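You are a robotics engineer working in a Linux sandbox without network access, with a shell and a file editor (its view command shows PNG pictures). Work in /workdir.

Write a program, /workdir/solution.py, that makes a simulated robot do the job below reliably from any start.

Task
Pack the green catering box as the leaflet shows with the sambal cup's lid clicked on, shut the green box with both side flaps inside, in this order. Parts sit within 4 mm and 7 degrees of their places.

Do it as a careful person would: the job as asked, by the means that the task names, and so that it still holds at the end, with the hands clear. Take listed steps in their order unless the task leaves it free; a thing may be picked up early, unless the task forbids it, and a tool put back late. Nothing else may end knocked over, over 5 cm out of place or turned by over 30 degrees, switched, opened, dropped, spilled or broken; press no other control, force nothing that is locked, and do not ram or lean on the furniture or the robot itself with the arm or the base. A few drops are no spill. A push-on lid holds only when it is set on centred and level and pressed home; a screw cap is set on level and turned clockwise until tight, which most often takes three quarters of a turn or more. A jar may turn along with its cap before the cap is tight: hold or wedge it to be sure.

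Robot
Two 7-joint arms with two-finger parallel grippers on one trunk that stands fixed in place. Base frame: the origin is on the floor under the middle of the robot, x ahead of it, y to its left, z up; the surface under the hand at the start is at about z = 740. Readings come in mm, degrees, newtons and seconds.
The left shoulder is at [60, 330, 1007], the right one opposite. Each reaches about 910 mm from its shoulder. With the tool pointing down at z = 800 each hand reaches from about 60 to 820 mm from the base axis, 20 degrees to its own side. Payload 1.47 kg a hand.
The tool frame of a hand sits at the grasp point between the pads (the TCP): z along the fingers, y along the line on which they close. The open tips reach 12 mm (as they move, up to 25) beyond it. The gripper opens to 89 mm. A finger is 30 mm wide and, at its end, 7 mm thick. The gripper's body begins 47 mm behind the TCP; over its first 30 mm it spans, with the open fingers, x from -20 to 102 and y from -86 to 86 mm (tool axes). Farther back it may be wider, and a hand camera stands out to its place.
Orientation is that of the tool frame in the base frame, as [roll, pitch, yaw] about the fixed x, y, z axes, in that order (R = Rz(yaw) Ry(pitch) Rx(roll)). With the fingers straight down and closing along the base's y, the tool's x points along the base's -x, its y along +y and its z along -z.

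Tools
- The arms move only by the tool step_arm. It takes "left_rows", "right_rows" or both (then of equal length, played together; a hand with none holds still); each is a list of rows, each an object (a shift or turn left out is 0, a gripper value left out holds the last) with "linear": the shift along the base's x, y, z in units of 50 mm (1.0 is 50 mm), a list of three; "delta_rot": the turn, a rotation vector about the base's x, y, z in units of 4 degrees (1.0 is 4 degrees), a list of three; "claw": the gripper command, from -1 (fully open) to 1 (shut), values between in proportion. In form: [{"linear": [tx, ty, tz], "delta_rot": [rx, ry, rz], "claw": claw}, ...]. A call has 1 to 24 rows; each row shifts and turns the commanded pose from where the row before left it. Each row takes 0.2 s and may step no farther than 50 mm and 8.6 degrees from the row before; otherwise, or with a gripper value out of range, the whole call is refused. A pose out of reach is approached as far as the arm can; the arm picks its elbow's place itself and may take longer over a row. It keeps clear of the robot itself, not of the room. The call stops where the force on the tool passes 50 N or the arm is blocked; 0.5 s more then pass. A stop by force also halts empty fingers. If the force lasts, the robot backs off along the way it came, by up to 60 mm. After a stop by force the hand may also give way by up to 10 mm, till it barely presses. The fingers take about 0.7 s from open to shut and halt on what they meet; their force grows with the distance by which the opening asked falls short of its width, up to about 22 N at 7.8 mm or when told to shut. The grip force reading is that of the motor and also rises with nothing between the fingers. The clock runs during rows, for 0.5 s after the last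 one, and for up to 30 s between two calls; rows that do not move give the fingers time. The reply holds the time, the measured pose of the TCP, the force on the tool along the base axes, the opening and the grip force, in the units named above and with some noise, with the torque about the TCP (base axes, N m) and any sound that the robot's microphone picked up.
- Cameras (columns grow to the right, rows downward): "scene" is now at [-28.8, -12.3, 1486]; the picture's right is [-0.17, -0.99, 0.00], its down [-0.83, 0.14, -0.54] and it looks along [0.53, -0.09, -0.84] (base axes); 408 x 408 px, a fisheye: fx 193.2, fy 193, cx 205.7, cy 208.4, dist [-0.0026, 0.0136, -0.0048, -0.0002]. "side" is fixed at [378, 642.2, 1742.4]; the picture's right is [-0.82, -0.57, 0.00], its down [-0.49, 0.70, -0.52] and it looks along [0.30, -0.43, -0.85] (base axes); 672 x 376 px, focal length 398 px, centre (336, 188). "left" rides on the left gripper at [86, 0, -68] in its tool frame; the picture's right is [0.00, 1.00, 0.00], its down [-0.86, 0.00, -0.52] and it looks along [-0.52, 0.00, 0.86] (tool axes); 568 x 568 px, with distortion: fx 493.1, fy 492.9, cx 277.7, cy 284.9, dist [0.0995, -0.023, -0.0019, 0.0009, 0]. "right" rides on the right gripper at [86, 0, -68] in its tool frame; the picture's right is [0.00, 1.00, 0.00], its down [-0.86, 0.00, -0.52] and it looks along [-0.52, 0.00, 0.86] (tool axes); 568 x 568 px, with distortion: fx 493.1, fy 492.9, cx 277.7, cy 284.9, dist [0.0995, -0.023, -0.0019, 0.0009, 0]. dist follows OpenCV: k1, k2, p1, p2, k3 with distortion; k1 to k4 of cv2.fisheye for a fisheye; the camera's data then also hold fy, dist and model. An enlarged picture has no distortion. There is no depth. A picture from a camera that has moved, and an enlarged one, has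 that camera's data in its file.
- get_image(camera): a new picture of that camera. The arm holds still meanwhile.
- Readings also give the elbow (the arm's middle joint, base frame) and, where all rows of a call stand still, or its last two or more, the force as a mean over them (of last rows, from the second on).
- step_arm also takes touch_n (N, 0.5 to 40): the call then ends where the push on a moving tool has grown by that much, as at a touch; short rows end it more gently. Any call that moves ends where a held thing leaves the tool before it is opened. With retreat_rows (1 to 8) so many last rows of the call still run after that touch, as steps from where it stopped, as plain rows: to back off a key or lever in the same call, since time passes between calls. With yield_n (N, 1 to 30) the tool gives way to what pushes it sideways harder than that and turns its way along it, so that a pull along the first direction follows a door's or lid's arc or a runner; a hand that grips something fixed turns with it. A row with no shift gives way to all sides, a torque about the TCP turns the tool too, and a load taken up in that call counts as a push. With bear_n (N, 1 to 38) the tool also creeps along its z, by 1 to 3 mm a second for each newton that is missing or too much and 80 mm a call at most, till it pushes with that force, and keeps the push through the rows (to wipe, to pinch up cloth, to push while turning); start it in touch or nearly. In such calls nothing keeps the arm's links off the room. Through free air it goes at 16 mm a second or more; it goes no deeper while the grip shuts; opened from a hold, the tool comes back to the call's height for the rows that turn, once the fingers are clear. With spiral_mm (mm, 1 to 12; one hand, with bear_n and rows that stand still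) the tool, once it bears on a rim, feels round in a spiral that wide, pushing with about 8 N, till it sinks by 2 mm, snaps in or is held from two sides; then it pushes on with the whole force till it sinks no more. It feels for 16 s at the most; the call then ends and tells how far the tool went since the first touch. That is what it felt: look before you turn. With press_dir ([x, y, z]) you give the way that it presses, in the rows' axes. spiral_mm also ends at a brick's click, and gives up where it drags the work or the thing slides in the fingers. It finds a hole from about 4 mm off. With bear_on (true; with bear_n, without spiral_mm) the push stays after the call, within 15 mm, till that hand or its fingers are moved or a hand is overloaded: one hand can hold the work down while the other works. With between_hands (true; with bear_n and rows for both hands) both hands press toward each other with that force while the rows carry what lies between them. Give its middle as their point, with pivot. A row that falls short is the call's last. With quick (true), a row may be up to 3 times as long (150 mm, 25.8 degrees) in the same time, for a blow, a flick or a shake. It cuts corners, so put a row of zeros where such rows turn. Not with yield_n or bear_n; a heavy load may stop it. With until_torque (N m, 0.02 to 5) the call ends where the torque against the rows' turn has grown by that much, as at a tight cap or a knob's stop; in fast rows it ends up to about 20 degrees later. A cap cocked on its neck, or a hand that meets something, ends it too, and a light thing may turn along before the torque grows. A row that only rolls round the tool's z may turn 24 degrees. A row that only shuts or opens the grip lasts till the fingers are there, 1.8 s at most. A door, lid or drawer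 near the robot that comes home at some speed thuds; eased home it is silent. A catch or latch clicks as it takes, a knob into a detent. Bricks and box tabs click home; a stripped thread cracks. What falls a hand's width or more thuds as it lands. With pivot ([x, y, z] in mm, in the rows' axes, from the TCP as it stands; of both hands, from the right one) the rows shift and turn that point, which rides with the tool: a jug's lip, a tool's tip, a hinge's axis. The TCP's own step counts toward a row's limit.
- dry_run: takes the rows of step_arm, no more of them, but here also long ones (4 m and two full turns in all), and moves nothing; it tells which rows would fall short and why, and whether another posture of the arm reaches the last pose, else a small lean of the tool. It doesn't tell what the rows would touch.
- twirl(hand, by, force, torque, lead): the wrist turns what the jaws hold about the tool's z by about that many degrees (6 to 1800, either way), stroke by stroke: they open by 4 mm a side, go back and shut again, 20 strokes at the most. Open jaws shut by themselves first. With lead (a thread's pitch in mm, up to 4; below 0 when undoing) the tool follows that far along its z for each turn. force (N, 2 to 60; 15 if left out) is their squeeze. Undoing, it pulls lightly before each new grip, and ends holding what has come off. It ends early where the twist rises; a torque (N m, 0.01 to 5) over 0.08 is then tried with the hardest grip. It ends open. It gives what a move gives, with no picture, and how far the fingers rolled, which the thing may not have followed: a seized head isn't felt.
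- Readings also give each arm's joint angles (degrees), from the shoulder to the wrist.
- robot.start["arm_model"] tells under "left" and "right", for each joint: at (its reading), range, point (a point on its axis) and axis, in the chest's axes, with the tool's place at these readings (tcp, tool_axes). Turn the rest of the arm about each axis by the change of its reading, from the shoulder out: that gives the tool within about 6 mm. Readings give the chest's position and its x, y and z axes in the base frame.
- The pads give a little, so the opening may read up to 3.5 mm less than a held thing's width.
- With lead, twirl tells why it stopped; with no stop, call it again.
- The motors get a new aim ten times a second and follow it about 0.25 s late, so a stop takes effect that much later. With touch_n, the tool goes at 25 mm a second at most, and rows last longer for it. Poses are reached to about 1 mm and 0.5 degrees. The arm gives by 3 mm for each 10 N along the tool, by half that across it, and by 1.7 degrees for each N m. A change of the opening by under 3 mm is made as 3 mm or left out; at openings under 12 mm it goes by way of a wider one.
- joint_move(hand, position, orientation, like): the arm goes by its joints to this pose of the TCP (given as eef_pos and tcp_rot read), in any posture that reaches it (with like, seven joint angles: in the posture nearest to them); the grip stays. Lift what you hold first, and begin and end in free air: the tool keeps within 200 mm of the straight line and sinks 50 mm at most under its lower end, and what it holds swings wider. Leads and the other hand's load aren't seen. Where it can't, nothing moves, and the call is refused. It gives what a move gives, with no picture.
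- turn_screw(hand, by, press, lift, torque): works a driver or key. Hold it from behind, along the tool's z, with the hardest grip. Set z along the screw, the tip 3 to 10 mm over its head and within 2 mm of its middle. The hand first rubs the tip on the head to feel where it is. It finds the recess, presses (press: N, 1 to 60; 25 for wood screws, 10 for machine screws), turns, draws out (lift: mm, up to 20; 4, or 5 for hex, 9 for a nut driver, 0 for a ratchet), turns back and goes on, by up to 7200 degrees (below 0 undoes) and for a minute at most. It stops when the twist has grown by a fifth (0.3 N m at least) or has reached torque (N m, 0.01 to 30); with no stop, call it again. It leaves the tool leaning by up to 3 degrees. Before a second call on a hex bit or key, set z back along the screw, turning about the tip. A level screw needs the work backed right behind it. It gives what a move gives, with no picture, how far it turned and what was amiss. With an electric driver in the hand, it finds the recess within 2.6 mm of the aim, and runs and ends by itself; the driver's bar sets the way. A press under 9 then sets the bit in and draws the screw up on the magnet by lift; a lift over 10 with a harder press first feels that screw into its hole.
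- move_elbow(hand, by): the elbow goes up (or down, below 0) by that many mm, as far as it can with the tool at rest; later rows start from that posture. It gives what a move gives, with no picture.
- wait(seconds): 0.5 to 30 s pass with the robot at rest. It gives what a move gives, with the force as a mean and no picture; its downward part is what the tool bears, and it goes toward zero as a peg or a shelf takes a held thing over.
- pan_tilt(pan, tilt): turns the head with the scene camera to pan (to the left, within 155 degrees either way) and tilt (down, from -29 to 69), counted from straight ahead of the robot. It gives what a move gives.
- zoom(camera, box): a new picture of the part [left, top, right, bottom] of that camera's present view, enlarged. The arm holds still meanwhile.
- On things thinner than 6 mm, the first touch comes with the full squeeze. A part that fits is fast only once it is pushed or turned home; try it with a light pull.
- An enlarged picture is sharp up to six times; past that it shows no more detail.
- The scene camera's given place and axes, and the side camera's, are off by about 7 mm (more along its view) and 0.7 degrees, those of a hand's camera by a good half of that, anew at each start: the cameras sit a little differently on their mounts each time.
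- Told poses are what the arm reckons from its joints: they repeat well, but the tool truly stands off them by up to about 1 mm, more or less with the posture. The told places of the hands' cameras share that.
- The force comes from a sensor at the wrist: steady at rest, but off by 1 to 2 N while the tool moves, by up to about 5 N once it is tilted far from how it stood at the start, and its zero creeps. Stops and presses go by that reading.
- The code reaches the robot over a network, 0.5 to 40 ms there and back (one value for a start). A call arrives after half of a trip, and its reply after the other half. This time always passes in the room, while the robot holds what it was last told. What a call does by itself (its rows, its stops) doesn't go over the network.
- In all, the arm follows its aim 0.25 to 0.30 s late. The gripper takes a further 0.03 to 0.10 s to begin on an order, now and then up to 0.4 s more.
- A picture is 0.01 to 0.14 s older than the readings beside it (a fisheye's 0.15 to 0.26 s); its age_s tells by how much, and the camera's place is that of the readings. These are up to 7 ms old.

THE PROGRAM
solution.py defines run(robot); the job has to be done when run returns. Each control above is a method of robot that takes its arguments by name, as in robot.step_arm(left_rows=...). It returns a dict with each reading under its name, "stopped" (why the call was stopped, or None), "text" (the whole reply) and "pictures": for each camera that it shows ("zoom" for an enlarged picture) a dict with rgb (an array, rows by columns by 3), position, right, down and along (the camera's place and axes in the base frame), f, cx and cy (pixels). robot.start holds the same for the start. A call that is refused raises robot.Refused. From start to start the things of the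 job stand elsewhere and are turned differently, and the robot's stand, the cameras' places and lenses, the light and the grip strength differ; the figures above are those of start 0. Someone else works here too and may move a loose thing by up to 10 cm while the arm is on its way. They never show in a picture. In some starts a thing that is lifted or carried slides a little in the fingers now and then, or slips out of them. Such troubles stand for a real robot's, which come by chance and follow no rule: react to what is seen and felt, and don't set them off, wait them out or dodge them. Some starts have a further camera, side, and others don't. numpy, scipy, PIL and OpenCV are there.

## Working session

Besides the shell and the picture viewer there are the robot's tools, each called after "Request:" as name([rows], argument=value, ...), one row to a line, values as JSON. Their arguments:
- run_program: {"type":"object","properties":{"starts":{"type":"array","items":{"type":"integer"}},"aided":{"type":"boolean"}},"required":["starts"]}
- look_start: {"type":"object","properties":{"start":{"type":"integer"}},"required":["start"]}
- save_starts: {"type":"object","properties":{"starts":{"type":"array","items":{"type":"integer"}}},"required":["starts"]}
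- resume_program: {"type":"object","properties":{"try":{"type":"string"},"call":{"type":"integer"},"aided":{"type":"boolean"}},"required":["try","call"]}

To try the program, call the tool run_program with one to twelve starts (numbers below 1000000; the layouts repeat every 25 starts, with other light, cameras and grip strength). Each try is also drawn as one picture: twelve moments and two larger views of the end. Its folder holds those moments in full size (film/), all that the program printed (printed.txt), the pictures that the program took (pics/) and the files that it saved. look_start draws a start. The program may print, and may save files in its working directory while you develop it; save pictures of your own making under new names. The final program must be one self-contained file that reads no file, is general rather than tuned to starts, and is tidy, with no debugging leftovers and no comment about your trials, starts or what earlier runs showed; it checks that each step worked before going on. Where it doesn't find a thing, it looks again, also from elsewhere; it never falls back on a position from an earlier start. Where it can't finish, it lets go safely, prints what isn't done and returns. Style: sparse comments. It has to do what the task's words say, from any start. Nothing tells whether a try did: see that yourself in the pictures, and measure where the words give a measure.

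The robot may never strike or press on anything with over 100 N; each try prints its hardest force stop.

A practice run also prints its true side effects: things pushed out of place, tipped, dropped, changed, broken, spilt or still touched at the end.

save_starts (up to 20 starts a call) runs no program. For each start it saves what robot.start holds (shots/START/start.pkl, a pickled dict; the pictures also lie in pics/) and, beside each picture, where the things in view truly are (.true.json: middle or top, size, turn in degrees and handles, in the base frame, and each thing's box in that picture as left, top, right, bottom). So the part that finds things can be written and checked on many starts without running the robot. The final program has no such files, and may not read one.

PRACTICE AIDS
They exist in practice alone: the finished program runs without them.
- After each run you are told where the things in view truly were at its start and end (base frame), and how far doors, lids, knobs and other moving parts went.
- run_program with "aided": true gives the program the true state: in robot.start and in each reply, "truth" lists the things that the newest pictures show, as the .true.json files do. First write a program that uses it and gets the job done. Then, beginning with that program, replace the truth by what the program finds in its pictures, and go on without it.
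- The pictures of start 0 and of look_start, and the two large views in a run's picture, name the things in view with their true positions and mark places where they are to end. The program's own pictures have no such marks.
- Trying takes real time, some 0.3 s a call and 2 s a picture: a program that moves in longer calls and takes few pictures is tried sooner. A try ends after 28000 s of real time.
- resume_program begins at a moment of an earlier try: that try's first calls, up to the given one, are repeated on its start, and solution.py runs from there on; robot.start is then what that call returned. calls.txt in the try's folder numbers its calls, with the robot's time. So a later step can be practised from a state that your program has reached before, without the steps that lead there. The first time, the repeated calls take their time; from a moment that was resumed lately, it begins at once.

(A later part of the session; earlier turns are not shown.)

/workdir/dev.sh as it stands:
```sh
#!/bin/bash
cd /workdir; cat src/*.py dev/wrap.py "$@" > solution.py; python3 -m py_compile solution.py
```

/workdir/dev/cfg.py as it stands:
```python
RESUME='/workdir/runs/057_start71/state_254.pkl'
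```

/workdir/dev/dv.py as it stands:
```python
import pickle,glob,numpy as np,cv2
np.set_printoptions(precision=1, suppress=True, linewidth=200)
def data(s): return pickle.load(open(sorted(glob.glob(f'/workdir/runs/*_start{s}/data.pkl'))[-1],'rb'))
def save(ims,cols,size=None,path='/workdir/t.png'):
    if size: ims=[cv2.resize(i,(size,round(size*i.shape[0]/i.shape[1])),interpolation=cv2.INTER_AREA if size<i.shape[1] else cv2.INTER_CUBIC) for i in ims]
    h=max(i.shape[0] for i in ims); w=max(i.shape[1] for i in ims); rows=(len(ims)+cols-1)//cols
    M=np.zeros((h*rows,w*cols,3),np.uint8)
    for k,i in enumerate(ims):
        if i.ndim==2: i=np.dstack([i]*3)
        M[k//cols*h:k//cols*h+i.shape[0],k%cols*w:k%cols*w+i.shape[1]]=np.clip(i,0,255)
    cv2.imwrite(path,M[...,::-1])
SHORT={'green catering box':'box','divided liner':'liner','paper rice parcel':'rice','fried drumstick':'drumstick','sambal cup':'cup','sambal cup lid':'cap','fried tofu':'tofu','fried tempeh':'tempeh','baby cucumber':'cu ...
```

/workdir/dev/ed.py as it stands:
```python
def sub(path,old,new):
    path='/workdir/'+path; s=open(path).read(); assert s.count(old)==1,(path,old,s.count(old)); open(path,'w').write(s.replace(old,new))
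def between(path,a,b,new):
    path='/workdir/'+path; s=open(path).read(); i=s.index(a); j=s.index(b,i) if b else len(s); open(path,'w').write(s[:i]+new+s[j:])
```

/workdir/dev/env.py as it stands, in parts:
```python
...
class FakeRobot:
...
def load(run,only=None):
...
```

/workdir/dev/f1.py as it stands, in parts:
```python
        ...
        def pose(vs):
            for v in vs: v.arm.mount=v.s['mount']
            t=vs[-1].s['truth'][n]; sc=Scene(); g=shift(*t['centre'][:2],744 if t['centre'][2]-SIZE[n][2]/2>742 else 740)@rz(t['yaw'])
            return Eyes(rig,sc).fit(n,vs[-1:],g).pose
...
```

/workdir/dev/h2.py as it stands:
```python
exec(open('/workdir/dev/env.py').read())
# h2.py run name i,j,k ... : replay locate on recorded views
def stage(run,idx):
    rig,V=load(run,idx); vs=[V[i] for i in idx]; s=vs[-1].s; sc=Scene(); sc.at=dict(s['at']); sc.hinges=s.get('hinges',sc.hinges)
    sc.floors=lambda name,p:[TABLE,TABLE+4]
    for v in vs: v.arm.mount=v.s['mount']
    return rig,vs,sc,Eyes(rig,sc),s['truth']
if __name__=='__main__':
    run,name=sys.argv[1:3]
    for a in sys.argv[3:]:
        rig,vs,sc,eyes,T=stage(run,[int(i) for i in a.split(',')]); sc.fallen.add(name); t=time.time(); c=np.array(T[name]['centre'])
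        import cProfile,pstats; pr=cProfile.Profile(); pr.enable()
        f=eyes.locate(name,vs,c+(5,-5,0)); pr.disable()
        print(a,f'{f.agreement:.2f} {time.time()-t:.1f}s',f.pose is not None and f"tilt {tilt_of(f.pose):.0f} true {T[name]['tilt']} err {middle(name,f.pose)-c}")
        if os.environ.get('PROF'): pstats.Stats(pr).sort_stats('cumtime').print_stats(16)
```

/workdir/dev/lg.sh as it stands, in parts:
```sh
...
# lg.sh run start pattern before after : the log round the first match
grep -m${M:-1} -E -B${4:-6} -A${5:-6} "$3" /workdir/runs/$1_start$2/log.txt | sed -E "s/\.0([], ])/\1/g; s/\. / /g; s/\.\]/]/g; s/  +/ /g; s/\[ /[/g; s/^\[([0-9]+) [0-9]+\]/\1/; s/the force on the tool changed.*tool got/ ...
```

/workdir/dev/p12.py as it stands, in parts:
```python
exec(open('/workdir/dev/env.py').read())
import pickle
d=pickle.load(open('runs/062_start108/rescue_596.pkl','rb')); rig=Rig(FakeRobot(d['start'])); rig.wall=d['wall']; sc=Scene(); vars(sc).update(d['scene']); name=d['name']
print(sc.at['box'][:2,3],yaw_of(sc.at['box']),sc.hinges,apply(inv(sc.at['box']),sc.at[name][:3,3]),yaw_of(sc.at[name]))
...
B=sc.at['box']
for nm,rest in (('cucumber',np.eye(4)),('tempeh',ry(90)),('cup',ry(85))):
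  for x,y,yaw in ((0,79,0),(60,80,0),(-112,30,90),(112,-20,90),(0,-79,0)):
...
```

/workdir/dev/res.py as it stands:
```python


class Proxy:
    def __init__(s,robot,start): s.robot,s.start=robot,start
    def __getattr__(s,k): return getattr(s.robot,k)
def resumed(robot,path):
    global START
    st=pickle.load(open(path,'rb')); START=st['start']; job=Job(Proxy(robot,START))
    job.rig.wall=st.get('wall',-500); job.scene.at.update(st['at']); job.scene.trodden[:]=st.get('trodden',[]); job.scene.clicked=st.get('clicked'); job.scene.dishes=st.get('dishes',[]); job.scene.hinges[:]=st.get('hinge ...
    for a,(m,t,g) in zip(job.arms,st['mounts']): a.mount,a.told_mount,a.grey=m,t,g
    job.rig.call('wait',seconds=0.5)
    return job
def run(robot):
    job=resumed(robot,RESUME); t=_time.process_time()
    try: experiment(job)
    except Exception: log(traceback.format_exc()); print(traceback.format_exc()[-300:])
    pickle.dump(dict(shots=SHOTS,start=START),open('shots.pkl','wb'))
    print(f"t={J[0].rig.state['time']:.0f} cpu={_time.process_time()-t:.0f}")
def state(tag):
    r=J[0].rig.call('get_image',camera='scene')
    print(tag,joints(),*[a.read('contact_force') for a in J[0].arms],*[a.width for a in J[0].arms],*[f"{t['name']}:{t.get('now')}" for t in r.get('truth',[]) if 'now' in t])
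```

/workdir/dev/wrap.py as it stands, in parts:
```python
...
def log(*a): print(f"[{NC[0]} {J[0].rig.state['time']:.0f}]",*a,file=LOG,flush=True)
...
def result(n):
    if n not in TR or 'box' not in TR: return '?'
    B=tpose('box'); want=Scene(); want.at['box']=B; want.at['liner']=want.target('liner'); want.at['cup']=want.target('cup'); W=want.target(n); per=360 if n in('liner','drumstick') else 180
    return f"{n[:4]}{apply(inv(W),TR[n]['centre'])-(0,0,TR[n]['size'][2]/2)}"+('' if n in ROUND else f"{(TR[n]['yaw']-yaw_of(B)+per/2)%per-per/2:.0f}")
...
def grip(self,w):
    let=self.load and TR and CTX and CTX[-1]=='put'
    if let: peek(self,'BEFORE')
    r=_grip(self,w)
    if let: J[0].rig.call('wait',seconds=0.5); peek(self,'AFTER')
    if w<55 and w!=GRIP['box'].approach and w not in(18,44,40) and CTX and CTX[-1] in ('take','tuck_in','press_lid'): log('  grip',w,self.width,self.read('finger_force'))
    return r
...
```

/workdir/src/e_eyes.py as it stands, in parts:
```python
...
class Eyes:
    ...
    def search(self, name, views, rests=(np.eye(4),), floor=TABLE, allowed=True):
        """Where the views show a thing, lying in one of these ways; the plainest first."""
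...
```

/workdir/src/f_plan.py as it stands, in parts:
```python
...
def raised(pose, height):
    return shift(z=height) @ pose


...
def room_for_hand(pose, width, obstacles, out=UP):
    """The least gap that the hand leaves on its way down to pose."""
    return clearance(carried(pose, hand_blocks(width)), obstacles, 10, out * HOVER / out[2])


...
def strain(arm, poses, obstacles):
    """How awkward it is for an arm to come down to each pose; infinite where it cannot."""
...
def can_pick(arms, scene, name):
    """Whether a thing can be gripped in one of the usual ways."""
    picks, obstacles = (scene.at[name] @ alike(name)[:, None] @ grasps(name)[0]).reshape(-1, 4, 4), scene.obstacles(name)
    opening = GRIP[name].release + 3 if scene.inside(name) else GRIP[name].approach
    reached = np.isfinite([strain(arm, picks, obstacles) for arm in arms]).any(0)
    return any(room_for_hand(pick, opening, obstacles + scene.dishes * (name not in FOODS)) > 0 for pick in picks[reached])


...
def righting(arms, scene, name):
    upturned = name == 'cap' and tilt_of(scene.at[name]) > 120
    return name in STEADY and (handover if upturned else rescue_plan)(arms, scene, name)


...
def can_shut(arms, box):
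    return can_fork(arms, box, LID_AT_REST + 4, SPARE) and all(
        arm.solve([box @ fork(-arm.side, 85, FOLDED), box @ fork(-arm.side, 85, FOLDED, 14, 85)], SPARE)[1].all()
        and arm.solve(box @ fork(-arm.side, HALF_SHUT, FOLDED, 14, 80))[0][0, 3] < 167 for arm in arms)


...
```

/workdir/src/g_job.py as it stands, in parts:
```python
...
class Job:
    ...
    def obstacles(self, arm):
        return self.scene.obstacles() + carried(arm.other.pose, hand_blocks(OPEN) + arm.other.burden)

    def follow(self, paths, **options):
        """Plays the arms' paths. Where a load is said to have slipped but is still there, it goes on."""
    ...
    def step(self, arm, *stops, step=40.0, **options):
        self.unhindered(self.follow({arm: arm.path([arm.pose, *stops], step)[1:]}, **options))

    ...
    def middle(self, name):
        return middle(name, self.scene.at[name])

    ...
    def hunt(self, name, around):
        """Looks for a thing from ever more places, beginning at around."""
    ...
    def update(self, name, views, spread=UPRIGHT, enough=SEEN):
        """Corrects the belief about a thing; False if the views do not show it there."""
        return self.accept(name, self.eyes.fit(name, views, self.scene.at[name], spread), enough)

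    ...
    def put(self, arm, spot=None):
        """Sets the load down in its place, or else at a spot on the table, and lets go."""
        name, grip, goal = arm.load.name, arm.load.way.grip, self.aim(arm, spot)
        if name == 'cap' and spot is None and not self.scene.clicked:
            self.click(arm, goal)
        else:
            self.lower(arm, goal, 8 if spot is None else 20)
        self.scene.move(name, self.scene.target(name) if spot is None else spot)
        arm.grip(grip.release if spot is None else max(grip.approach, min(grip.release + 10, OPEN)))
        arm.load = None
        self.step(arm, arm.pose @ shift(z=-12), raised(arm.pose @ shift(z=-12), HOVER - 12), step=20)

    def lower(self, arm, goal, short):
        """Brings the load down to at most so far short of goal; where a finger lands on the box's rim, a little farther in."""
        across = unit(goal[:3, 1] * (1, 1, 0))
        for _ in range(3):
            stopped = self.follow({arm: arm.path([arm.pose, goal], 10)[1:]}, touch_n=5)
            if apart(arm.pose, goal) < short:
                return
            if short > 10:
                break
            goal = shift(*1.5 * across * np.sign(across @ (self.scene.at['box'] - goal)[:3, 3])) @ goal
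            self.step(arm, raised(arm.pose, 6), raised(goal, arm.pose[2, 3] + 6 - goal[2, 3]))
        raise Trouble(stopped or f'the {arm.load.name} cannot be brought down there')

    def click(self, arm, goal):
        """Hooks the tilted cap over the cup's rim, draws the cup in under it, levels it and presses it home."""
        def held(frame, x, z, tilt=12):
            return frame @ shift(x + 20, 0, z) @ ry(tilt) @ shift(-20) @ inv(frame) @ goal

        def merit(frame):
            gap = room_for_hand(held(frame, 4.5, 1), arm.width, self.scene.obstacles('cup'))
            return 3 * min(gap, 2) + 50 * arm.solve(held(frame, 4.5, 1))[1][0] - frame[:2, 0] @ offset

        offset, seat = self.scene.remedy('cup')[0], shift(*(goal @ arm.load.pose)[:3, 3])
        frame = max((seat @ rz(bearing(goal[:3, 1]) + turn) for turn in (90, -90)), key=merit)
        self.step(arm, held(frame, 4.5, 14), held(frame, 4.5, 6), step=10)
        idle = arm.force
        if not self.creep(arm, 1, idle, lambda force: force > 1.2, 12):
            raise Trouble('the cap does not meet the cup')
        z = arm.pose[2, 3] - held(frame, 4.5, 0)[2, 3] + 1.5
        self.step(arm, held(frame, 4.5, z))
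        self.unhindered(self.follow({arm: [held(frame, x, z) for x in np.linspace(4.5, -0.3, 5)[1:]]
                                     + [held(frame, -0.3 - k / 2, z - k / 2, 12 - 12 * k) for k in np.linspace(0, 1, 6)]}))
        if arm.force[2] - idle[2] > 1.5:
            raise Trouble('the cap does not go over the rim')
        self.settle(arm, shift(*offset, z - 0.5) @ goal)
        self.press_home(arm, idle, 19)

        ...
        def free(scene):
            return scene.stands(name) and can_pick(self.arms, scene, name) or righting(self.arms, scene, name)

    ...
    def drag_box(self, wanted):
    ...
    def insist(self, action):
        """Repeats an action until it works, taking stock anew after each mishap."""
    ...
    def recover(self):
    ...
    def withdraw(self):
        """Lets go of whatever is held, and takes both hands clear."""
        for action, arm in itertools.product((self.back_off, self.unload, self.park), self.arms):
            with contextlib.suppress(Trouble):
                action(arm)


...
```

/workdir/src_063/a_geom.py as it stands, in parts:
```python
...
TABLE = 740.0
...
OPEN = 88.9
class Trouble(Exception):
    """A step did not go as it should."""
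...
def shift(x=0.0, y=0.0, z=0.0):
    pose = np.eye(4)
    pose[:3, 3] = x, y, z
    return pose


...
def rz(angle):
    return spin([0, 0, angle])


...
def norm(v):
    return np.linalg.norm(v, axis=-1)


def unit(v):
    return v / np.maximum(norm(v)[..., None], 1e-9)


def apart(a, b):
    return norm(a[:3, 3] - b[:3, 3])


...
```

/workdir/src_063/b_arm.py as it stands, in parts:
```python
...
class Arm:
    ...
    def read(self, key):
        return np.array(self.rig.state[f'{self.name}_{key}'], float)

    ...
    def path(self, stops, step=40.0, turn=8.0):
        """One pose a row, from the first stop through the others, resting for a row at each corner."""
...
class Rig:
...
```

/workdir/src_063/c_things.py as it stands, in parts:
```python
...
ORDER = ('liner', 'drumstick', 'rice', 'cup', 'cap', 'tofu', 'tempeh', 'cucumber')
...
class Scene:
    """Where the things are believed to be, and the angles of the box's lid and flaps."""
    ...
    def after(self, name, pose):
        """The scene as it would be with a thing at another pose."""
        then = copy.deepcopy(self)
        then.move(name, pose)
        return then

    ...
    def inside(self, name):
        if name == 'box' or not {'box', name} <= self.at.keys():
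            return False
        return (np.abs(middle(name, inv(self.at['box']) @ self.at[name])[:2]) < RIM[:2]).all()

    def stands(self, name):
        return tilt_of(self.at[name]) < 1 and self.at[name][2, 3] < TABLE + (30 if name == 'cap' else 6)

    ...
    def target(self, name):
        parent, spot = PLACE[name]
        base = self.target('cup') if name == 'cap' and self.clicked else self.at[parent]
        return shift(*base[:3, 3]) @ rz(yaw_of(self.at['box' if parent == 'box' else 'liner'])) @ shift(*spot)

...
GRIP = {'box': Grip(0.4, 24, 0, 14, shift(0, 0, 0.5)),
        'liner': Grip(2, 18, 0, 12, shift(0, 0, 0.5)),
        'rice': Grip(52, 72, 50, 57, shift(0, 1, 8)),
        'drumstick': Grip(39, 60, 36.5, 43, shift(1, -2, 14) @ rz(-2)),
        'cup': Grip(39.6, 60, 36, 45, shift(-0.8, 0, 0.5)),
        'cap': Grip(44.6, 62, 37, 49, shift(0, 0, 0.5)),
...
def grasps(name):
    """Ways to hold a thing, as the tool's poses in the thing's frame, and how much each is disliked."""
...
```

```bash
cd /workdir && cat > /tmp/v.py <<'EOF'
exec(open('/workdir/dev/env.py').read())
import pickle
d=pickle.load(open('runs/062_start108/rescue_596.pkl','rb')); rig=Rig(FakeRobot(d['start'])); rig.wall=d['wall']; sc=Scene(); vars(sc).update(d['scene']); sc.at.pop('cucumber')
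def can_place(scene,name):
    grip,(poses,_)=GRIP[name],grasps(name); places=scene.target(name)@grip.drop@poses; there=scene.obstacles(*ORDER[ORDER.index(name):])
    ok=np.isfinite([strain(a,places,there) for a in rig.arms]).any(0)
    return sum(room_for_hand(p,grip.release,there)>-2 for p in places[ok])
for x,y,yaw in ((370,0,-90),(370,70,-90),(370,-140,-90),(402,0,-90),(434,0,-90),(498,0,-90),(434,105,-120),(434,-105,-60),(530,0,-90),(370,0,-60),(370,0,-120)):
    B=shift(x,y,TABLE)@rz(yaw); s=sc.after('box',B); print(x,y,yaw,can_shut(rig.arms,B),[can_place(s,n) for n in ORDER])
EOF
export OMP_NUM_THREADS=1 OPENBLAS_NUM_THREADS=1; timeout 500 python3 /tmp/v.py; grep -n "" runs/062_start108/calls.txt | sed -n '517,524p' | cut -c1-140; cat dev/x9.py
```

```text
370 0 -90 True [np.int64(56), np.int64(6), np.int64(6), np.int64(52), np.int64(72), np.int64(10), np.int64(10), np.int64(14)]
370 70 -90 False [np.int64(56), np.int64(6), np.int64(6), np.int64(52), np.int64(72), np.int64(10), np.int64(10), np.int64(14)]
370 -140 -90 False [np.int64(56), np.int64(6), np.int64(6), np.int64(53), np.int64(72), np.int64(10), np.int64(10), np.int64(14)]
402 0 -90 True [np.int64(58), np.int64(6), np.int64(6), np.int64(54), np.int64(76), np.int64(12), np.int64(12), np.int64(14)]
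434 0 -90 True [np.int64(58), np.int64(7), np.int64(6), np.int64(54), np.int64(76), np.int64(12), np.int64(12), np.int64(14)]
498 0 -90 True [np.int64(58), np.int64(15), np.int64(6), np.int64(54), np.int64(76), np.int64(12), np.int64(12), np.int64(14)]
434 105 -120 True [np.int64(58), np.int64(13), np.int64(6), np.int64(54), np.int64(76), np.int64(12), np.int64(12), np.int64(14)]
434 -105 -60 True [np.int64(58), np.int64(13), np.int64(6), np.int64(54), np.int64(76), np.int64(12), np.int64(12), np.int64(14)]
530 0 -90 True [np.int64(58), np.int64(15), np.int64(6), np.int64(54), np.int64(76), np.int64(12), np.int64(12), np.int64(14)]
370 0 -60 False [np.int64(57), np.int64(12), np.int64(5), np.int64(53), np.int64(73), np.int64(12), np.int64(12), np.int64(14)]
370 0 -120 False [np.int64(54), np.int64(12), np.int64(6), np.int64(52), np.int64(73), np.int64(10), np.int64(9), np.int64(14)]
517:517 769.4 s get_image
518:518 769.4 s get_image
519:519 770.6 s step_arm
520:520 772.0 s joint_move
521:521 775.8 s joint_move
522:522 777.1 s step_arm
523:523 777.1 s get_image
524:524 780.3 s joint_move

def experiment(job):
    WALL[0]=1200
    job.scene.at['cap']=shift(540,-248,TABLE); job.lost.append('cap'); job.recover()
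    job.insist(functools.partial(job.pack,'cap')); print(result('cup'),result('cap'),job.scene.clicked)
```

```bash
cd /workdir && echo "RESUME='/workdir/runs/062_start108/state_500.pkl'" > dev/cfg.py && cat > dev/x9.py <<'EOF'

def experiment(job):
    WALL[0]=1500
    job.arms[1].grip(OPEN); job.scene.at['cucumber']=shift(520,-60,TABLE); job.scene.fallen.add('cucumber'); job.lost.append('cucumber'); job.recover()
    job.insist(functools.partial(job.pack,'cucumber')); job.insist(job.shut); job.withdraw(); print(*[result(n) for n in ORDER])
EOF
./dev.sh dev/res.py dev/x9.py dev/cfg.py
```

```text
(no output)
```

Request:
resume_program(try="062_start108", call=518, aided=true)

```text
start 108: the program ran to its end; ended at 1071 s after 175 calls; force stops 0; side effects: meal cucumber is still touched; picture: runs/064_start108/film.png
truly, at the start (base frame, mm): green catering box middle [566.0, -8.0, 769.0], turned 174.0 degrees; divided liner middle [543.0, 246.0, 753.0], turned 154.0 degrees; paper rice parcel middle [749.0, 313.0, 764.0], turned -92.0 degrees; baby cucumber middle [772.0, -201.0, 756.0], turned -5.0 degrees; fried drumstick middle [745.0, 203.0, 760.0], turned -84.0 degrees; sambal cup middle [546.0, -393.0, 755.0], turned -9.0 degrees; fried tofu middle [777.0, -266.0, 758.0], turned -90.0 degrees; fried tempeh middle [782.0, -329.0, 760.0], turned -81.0 degrees; sambal cup lid middle [843.0, -90.0, 745.0], turned 128.0 degrees; lid side flap middle [435.0, -79.0, 856.0], turned to -0.0 degrees (shut 101.0, open 0.0); box lid middle [557.0, -94.0, 865.0], turned to -8.1 degrees (shut 97.0, open 0.0); lid side flap middle [680.0, -104.0, 856.0], turned to -0.0 degrees (shut 101.0, open 0.0); shallow steel dish middle [747.0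, 248.0, 746.0], turned -92.0 degrees
truly, at the end (base frame, mm): green catering box middle [370.0, -2.0, 769.0], turned -90.0 degrees; divided liner middle [371.0, -3.0, 754.0], turned -89.0 degrees; paper rice parcel middle [387.0, 54.0, 763.0], turned -89.0 degrees; baby cucumber middle [540.0, -60.0, 774.0], turned 92.0 degrees; fried drumstick middle [405.0, -33.0, 760.0], turned -89.0 degrees; sambal cup middle [345.0, -3.0, 758.0], turned 98.0 degrees; fried tofu middle [345.0, -44.0, 758.0], turned 92.0 degrees; fried tempeh middle [345.0, -74.0, 759.0], turned 92.0 degrees; sambal cup lid middle [345.0, -3.0, 772.0], turned -174.0 degrees; box lid middle [460.0, -2.0, 863.0], turned to -11.3 degrees (shut 97.0, open 0.0); lid side flap middle [458.0, -124.0, 855.0], turned to -0.1 degrees (shut 101.0, open 0.0); lid side flap middle [458.0, 121.0, 855.0], turned to -0.1 degrees (shut 101.0, open 0.0); shallow steel dish middle [777.0, -266.0, 746.0], turned -85.0 degrees; shallow steel dish middle [747.0, 248.0, 746.0], turned -92.0 degrees
truly, parts that move: lid side flap turns from 101 (shut) to 0 (open) degrees: -0 at the start, -0 to -0 on the way, -0 at the end; box lid turns from 97 (shut) to 0 (open) degrees: -8.1 at the start, -11.4 to -8.1 on the way, -11.3 at the end; lid side flap turns from 101 (shut) to 0 (open) degrees: -0 at the start, -0 to -0 on the way, -0 at the end; lid side flap turns from 101 (shut) to 0 (open) degrees: -0 at the start, -0 to -0 on the way, -0 at the end; lid side flap turns from 101 (shut) to 0 (open) degrees: -0 at the start, -0 to -0 on the way, -0 at the end; lid side flap turns from 101 (shut) to 0 (open) degrees: -0 at the start, -0 to -0 on the way, -0 at the end; lid side flap turns from 101 (shut) to 0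 (open) degrees: -0 at the start, -0 to -0 on the way, -0 at the end; lid side flap turns from 101 (shut) to 0 (open) degrees: -0 at the start, -0 to -0 on the way, -0 at the end
Trying again: the cucumber slipped out of the fingers
rows, **options)['stopped']
              ~~~~~~~~~^^^^^^^^^^^^^^^^^^^^^^^^^^^^^^^
  File "solution.py", line 2181, in call
    if _time.time()-BEGAN>WALL[0]: raise RuntimeError('wall time is up')
                                   ^^^^^^^^^^^^^^^^^^^^^^^^^^^^^^^^^^^^^
RuntimeError: wall time is up

t=1071 cpu=45
```

```bash
cd /workdir; grep -vE "  fit box .*moved|unload|recover$|NOWAY|TROUBLE in pack" runs/064_start108/log.txt | sed -E 's/  +/ /g; s/\.0([], ])/\1/g' | grep -vE "fit (liner|rice|drum|cap|tofu|temp|cup)" | cut -c1-150 | head -50; ls -la --time-style=full-iso runs/064_start108/ | awk '{print $7,$9}' | cut -c1-8,19-60 | head -20; ls --time-style=full-iso -l runs/064_start108/pics | awk '{print $7,$9}' | sed -n '2p;$p'
```

```text
[3 773] hunt cucumber
[9 782] search cucumber 2 0.49 err [ 2.5 -1.4 3.5] 7.2
[22 804] LOCATE cucumber [2, 3, 4, 5] 0.59 tilt 0 true 77 err [ 0.7 2.2 -0.5] in False
[24 808] search cucumber 3 0.30 err [-19.3 -8.8 3.5] -42.9
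[37 831] LOCATE cucumber [7, 8, 9, 10] 0.58 tilt 0 true 77 err [ 0.8 2.1 -0.5] in False
[39 836] search cucumber 4 0.28 err [16.9 -6.3 3.4] 21.7
[52 861] LOCATE cucumber [12, 13, 14, 15] 0.57 tilt 0 true 77 err [ 0.7 2. -0.5] in False
[55 868] search cucumber 5 0.15 err [20.8 -3.1 3.4] 14.9
[57 873] search cucumber 6 0.15 err [20.8 -3.1 3.4] 14.9
[60 881] search cucumber 7 0.15 err [20.8 -3.1 3.4] 14.9
[60 881] inspect
[64 890] pack cucumber
[64 890] set_aside cucumber
[64 890] rescue cucumber
[64 890] RESCUE cucumber 1s None
[64 890] uncover cucumber
[64 890] drag_box
[64 890] RESCUE cucumber 1s right cost 18 pick 8/-20 place 0/-16 tilt 4 at [540.9 -60. 740.5] w 54/73 out [0.3 0. 0.9]
[64 890] take box
[67 898] grip 14 13.7 0.0
[76 909] grip 0 0.4 22.4
[76 909] took right 180/0 cost 11 width 0.4 force 22.4
[77 913] MOVED box [434, -39, 769] -> [370, -2, 769] -90 0 pack/uncover/drag_box
[77 913] MOVED liner [435, -40, 754] -> [371, -3, 754] -89 0 pack/uncover/drag_box
[77 913] MOVED rice [451, 18, 763] -> [387, 54, 764] -89 0 pack/uncover/drag_box
[77 913] MOVED drumstick [469, -70, 760] -> [405, -33, 760] -89 0 pack/uncover/drag_box
[77 913] MOVED cup [409, -40, 758] -> [345, -3, 759] 98 0 pack/uncover/drag_box
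[77 913] MOVED tofu [409, -81, 758] -> [344, -44, 758] 92 0 pack/uncover/drag_box
[77 913] MOVED tempeh [409, -111, 759] -> [345, -74, 760] 92 0 pack/uncover/drag_box
[77 913] MOVED cap [409, -40, 772] -> [345, -3, 772] -174 0 pack/uncover/drag_box
[79 916] look_round_box
[93 942] hunt cucumber
[98 958] search cucumber 2 0.80 err [ 1.4 -0.9 3.9] 0.2
[109 977] LOCATE cucumber [32, 33, 34, 35] 0.92 tilt 0 true 98 err [-1.6 1.3 0.5] in False
[109 977] set_aside cucumber
[109 977] rescue cucumber
[109 977] RESCUE cucumber 1s right cost 25 pick 1/-30 place 30/-28 tilt 2 at [540.4 -59.8 740. ] w 54/73 out [0. 0. 1.]
[109 977] take cucumber
[111 982] fit cucumber [36] 0.67 moved 2.2 err [ 0.8 -0.6 0.5] 0.6 
[116 990] fit cucumber [37] 0.61 moved 1.8 err [0. 1. 0.5] -6.7 
[121 996] fit cucumber [38] 0.45 moved 1.8 err [-0.7 -0.7 0.5] -6.9 
[122 997] grip 51.499972343444824 51.2 22.9
[123 998] took right 270/-30 cost 25 width 53.2 force 5.9
[123 998] bring right
[124 1000] STOP step_arm stopped in row 5 (right hand): the held thing left the tool; the commanded pose is now the measured one l[-6,-18,0,102,13,96,
[125 1000] held 39 err [ 2.5 3.8 71.4] -5.7 tilt 98 50.8 0 J3 -0.8
[125 1000] fit cucumber [39] 0.11 moved 0.8 err [ 2.5 4.6 71.1] -5.7 
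[128 1001] SLIP cucumber ['pack', 'rescue', 'bring'] from [518. -39.9 740. ] at [517.4 -40.2 810.9] lies [521, -43, 752] 91 tilt 98 [735, 769] box [37
[128 1001] TROUBLE in bring the cucumber slipped out of the fingers
[128 1001] TROUBLE in rescue the cucumber slipped out of the fingers
 
16:21:06 .
15:55:01 ..
00:00:00 calls.txt
16:21:06 film
00:00:00 film.png
16:20:02 log.txt
16:19:55 pics
16:20:02 printed.txt
16:17:30 rescue_109.pkl
16:19:12 rescue_151.pkl
16:15:16 rescue_64.pkl
16:20:02 shots.pkl
15:55:01 solution.py
16:20:02 trace.txt
00:00:00.000000000 568_right.json
00:00:00.000000000 746_right.png
```

```bash
cd /workdir && cat > /tmp/e.py <<'EOF'
exec(open('dev/ed.py').read())
J='src/g_job.py'
between(J,"""        def free(scene):
            return scene.stands(name) and""","""    def drag_box(""","""        close = name != 'box' and not self.scene.inside(name) and apart(self.scene.at[name], self.scene.at['box']) < 280
        drawn = close and (self.drag_box(lambda scene: scene.stands(name) and can_pick(self.arms, scene, name))
                           or self.drag_box(lambda scene: righting(self.arms, scene, name)))
        if drawn:
            self.hunt(name, self.middle(name))
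        return drawn

""")
EOF
cat dev/ed.py; python3 /tmp/e.py; grep -n -A12 "def uncover" src/g_job.py; for r in 062 063; do echo run $r; for f in runs/${r}_start*/log.txt; do awk -v s=${f:14:3} '/\] (pack|put|lower|take|bring|slide|nudge|click) /{ctx=$3} /\] pack /{n=$4} /STOP/&&/changed by/{if(ctx=="lower"||ctx=="take")printf "%s:%s/%s ",s,n,ctx}' $f; done; echo; grep -c "\] slide" runs/${r}_start*/log.txt | awk -F: '{s+=$2} END{print "slides",s}';  grep -c "\] nudge" runs/${r}_start*/log.txt | awk -F: '{s+=$2} END{print "nudges",s}'; grep -c "TROUBLE in click" runs/${r}_start*/log.txt | awk -F: '{s+=$2} END{print "click fails",s}'; done
```

```text
def sub(path,old,new):
    path='/workdir/'+path; s=open(path).read(); assert s.count(old)==1,(path,old,s.count(old)); open(path,'w').write(s.replace(old,new))
def between(path,a,b,new):
    path='/workdir/'+path; s=open(path).read(); i=s.index(a); j=s.index(b,i) if b else len(s); open(path,'w').write(s[:i]+new+s[j:])
464:    def uncover(self, name):
465-        """Draws the box away from a thing that lies too close to it to be gripped; False if that is of no use."""
466-        close = name != 'box' and not self.scene.inside(name) and apart(self.scene.at[name], self.scene.at['box']) < 280
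467-        drawn = close and (self.drag_box(lambda scene: scene.stands(name) and can_pick(self.arms, scene, name))
468-                           or self.drag_box(lambda scene: righting(self.arms, scene, name)))
469-        if drawn:
470-            self.hunt(name, self.middle(name))
471-        return drawn
472-
473-    def drag_box(self, wanted):
474-        plan = drag_plan(self.arms, self.scene, wanted)
475-        if plan:
476-            (way, spot), arm = plan, plan[0].arm
run 062
100:tofu/lower 101:tofu/lower 101:tempeh/lower 102:cup/take 102:cucumber/lower 103:tofu/lower 103:cucumber/lower 105:tofu/lower 109:drumstick/lower 
slides 91
nudges 2
click fails 1
run 063
110:/lower 110:rice/lower 111:/lower 111:cup/lower 113:drumstick/lower 113:cucumber/lower 114:cucumber/lower 117:liner/take 119:drumstick/lower 120:tofu/lower 
slides 45
nudges 1
click fails 0
```

```bash
cd /workdir && for f in runs/06[23]_start*/log.txt; do grep -A8 "STOP.*changed by" $f | grep -E "BEFORE|AFTER" | awk -v s=${f:5:3}_${f:14:3} '{printf "%s ", (NR%2==1? s" "$3:$3); for(i=4;i<=9;i++) printf "%s ",$i; if(NR%2==0) print ""}'; done | sed -E 's/box.{0,20}(AFTER|$)/\1/g' | cut -c1-130
```

```text
062_100 BEFORE tofu[-2.4 -1. 17. ]2 tilt 0 AFTER tofu[-1.4 -1. -1. ]3 tilt 0 
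062_101 BEFORE tofu[-3. 1.7 17. ]3 tilt 0 AFTER tofu[ 4. 2.8 -1. ]2 tilt 
062_101 BEFORE temp[-4.3 -0.8 16.5]1 tilt 2 AFTER temp[-2.3 -0.8 14.5]2 tilt 8 
062_102 BEFORE cucu[ 4.6 3.8 14. ]0 tilt AFTER cucu[ 3.6 2.8 -1. ]-2 tilt 
062_103 BEFORE tofu[ 0.3 2. 10. ]2 tilt AFTER tofu[ 1.3 1.7 -1. ]1 tilt 
062_103 BEFORE cucu[-4. 0. 17.]2 tilt 0 AFTER cucu[-1.6 1.3 -1. ]1 tilt 0 
062_105 BEFORE tofu[ 4.2 1.2 10. ]1 tilt AFTER tofu[ 3.2 1.2 -1. ]1 tilt 
062_109 BEFORE drum[-245.9 14.5 0.5]87 tilt 44 AFTER drum[-255.9 18.5 -4.5]92 tilt 0 
063_110 BEFORE rice[-188.2 37.3 4.5]-13 tilt 104 AFTER rice[-177.2 36.3 1.5]19 tilt 82 
063_111 BEFORE cup[ 1. 0. -1.5] tilt 0 AFTER cup[ 0. -0.2 -1.5] tilt 0 
063_113 BEFORE drum[ 1.2 -2.7 15.5]-1 tilt 0 AFTER drum[ 1. 0.4 -0.5]0 tilt 0 
063_113 BEFORE cucu[ 2.3 0.2 15. ]0 tilt AFTER cucu[ 2.5 1.2 -1. ]-1 tilt 
063_114 BEFORE cucu[ 4.6 0.8 14. ]0 tilt AFTER cucu[ 4.6 -1.2 -1. ]0 tilt 
063_119 BEFORE drum[ 1.8 -1.7 12.5]1 tilt 2 AFTER drum[ 1.1 2.7 -0.5]5 tilt 0 
063_120 BEFORE tofu[ 0. -1.9 13. ]1 tilt AFTER tofu[ 1. -1.7 -1. ]-1 tilt 
```

```bash
cd /workdir && cat > /tmp/e.py <<'EOF'
exec(open('dev/ed.py').read())
J='src/g_job.py'
between(J,"    def lower(self","    def click(","""    def lower(self, arm, goal, in_box):
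        \"\"\"Brings the load down to goal; where it lands on a divider, or a finger on the rim, it tries a little to the side.\"\"\"
        across = unit(goal[:3, 1] * (1, 1, 0))
        inward = across * np.sign(across @ (self.scene.at['box'] - goal)[:3, 3]) if in_box else across
        stopped = None
        for aside, short in ((0, 4), (1.5, 4), (-1.5, 4), (3, 4), (0, 8)) if in_box else ((0, 20),):
            target = shift(*aside * inward) @ goal
            if stopped:
                self.step(arm, raised(arm.pose, 6), raised(target, arm.pose[2, 3] + 6 - goal[2, 3]))
            stopped = self.follow({arm: arm.path([arm.pose, target], 10)[1:]}, touch_n=5)
            if apart(arm.pose, target) < short:
                return
        raise Trouble(stopped or f'the {arm.load.name} cannot be brought down there')

""")
sub(J,"self.lower(arm, goal, 8 if spot is None else 20)","self.lower(arm, goal, spot is None)")
EOF
python3 /tmp/e.py; ls -d runs/0{40,41,42,43,48,53,56,57,62,63}_* | wc -l; grep -h "SLIP" runs/0{40,41,42,43,48,53,56,57,62,63}_*/log.txt | sed -E 's/.*SLIP (\w+).*tilt (\w+).*/\1 \2/' | awk '{t=$2<15?0:($2>150?180:($2<60?"prop":90)); c[$1" "t]++} END{for(k in c) print k,c[k]}' | sort | tr '\n' ';'; cat dev/f1.py
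```

```text
68
box 0 1;cap 0 3;cap 180 7;cucumber 0 13;cucumber 90 4;cup 0 4;cup 180 1;drumstick 0 5;drumstick 90 5;liner 0 6;rice 0 4;rice 90 1;tempeh 90 3;tofu 0 3;tofu 90 6;from env import *
import re,glob,gc
TOP={'drumstick':(-17,22,12,27),'tofu':(0,9,23,28),'tempeh':(0,7,24,32),'rice':(0,20,29,37),'cucumber':(0,21,8,24)}
def skin(name,view,pose,more=0):
    x,a,b,z=TOP[name]; g=np.stack(np.meshgrid(np.arange(-a-more,a+more+0.1,0.5)+x,np.arange(-b-more,b+more+0.1,0.5),[z],indexing='ij'),-1)[:,:,0]
    grey=np.log(view.colour(view.project(apply(pose,g)))[...,:2].mean(-1)+0.03).astype(np.float32)
    return cv2.GaussianBlur(grey,(0,0),1)-cv2.GaussianBlur(grey,(0,0),5)
ims=[]
for d in sorted(glob.glob('/workdir/runs/04[024]_start*')+glob.glob('/workdir/runs/036_start*')):
    if not os.path.exists(d+'/shots.pkl') or os.path.getsize(d+'/shots.pkl')>4e8: continue
    txt=open(d+'/log.txt').read(); cases=[]
    for m in re.finditer(r'LOCATE (\w+) \[([\d, ]+)\] (\S+) tilt (\d+) true (\d+)',txt):
        n=m[1]
        if n in TOP and int(m[4])<12 and float(m[3])>.5:
            first=re.search(rf'take {n}\n.*fit {n} \[(\d+)\]',txt)
            cases.append((n,int(first[1]),[int(k) for k in m[2].split(',')],int(m[5])))
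    if not cases: continue
    rig,V=load(d.split('/')[-1],{i for c in cases for i in [c[1]]+c[2]})
    for n,i,js,tilt in cases:
        def pose(vs):
            for v in vs: v.arm.mount=v.s['mount']
            t=vs[-1].s['truth'][n]; sc=Scene(); g=shift(*t['centre'][:2],744 if t['centre'][2]-SIZE[n][2]/2>742 else 740)@rz(t['yaw'])
            return Eyes(rig,sc).fit(n,vs[-1:],g).pose
        A=skin(n,V[i],pose([V[i]]))[6:-6,6:-6] if 0 else skin(n,V[i],pose([V[i]]),-1)
        B=skin(n,V[js[-1]],pose([V[j] for j in js]),2)
        sc=[cv2.matchTemplate(B,np.ascontiguousarray(a),cv2.TM_CCOEFF_NORMED).max() for a in (A,A[::-1,::-1],A[:,::-1],A[::-1])]
        print(d[-11:],n,i,js[-1],'true',tilt,(100*np.array(sc)).round().astype(int),f'{A.std():.3f} {B.std():.3f}')
        ims+=[np.dstack([np.clip(128+1500*np.pad(k,((0,140-k.shape[0]),(0,140-k.shape[1]))),0,255).astype(np.uint8)]*3) for k in (A,B)]
    del V; gc.collect()
save(ims,10,150)
```

```bash
cd /workdir && cat > dev/f2.py <<'EOF'
exec(open('/workdir/dev/h2.py').read().split("if __name__")[0])
import re,glob,gc,pickle
out=[]
for d in sorted(glob.glob('/workdir/runs/0[456]*_start*')):
    if not os.path.exists(d+'/shots.pkl') or not os.path.exists(d+'/log.txt'): continue
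    txt=open(d+'/log.txt').read()
    for n in ('tofu','tempeh'):
        L=[m for m in re.finditer(rf'LOCATE {n} \[([\d, ]+)\] (\S+) tilt (\d+) true (\d+) err \[([^\]]*)\]',txt) if norm(np.array(m[5].split(),float))<6]
        first=re.search(rf'take {n}\n(?:.*\n)*?.*fit {n} \[(\d+)\].*\n(?:.*\n)*?.*fit {n} \[(\d+)\]',txt)
        for k,m in enumerate(L):
            if 80<int(m[4])<100 and first:
                nxt=int(L[k+1][4]) if k+1<len(L) else None
                out.append((os.path.basename(d),n,[int(first[1]),int(first[2])],[int(i) for i in m[1].split(',')],nxt)); print(out[-1],os.path.getsize(d+'/shots.pkl')>>20)
pickle.dump(out,open('/tmp/cases.pkl','wb'))
EOF
export OMP_NUM_THREADS=1 OPENBLAS_NUM_THREADS=1; timeout 200 python3 dev/f2.py; ./dev.sh
```

```text
('042_start21', 'tempeh', [116, 117], [124, 125, 126], 90) 91
('042_start21', 'tempeh', [116, 117], [137, 138, 139, 140], 90) 91
('042_start21', 'tempeh', [116, 117], [152, 153, 154], 179) 91
('042_start22', 'tofu', [103, 104], [112, 113, 114, 115], 93) 68
('042_start22', 'tofu', [103, 104], [125, 126, 127, 128], 93) 68
('042_start22', 'tofu', [103, 104], [138, 139, 140, 141], 93) 68
('042_start22', 'tofu', [103, 104], [151, 152, 153, 154], 93) 68
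('042_start22', 'tofu', [103, 104], [164, 165, 166, 167], None) 68
('044_start24', 'tempeh', [205, 206], [213, 214, 215], 0) 104
('044_start7', 'tempeh', [144, 145], [152, 153, 154, 155], 90) 79
('044_start7', 'tempeh', [144, 145], [167, 168, 169, 170], 90) 79
('044_start7', 'tempeh', [144, 145], [180, 181, 182, 183], 179) 79
('044_start9', 'tempeh', [170, 171], [178, 179, 180], 0) 76
('063_start119', 'tempeh', [99, 100], [106, 107, 108, 109], 90) 90
('063_start119', 'tempeh', [99, 100], [121, 122, 123, 124], 0) 90
```

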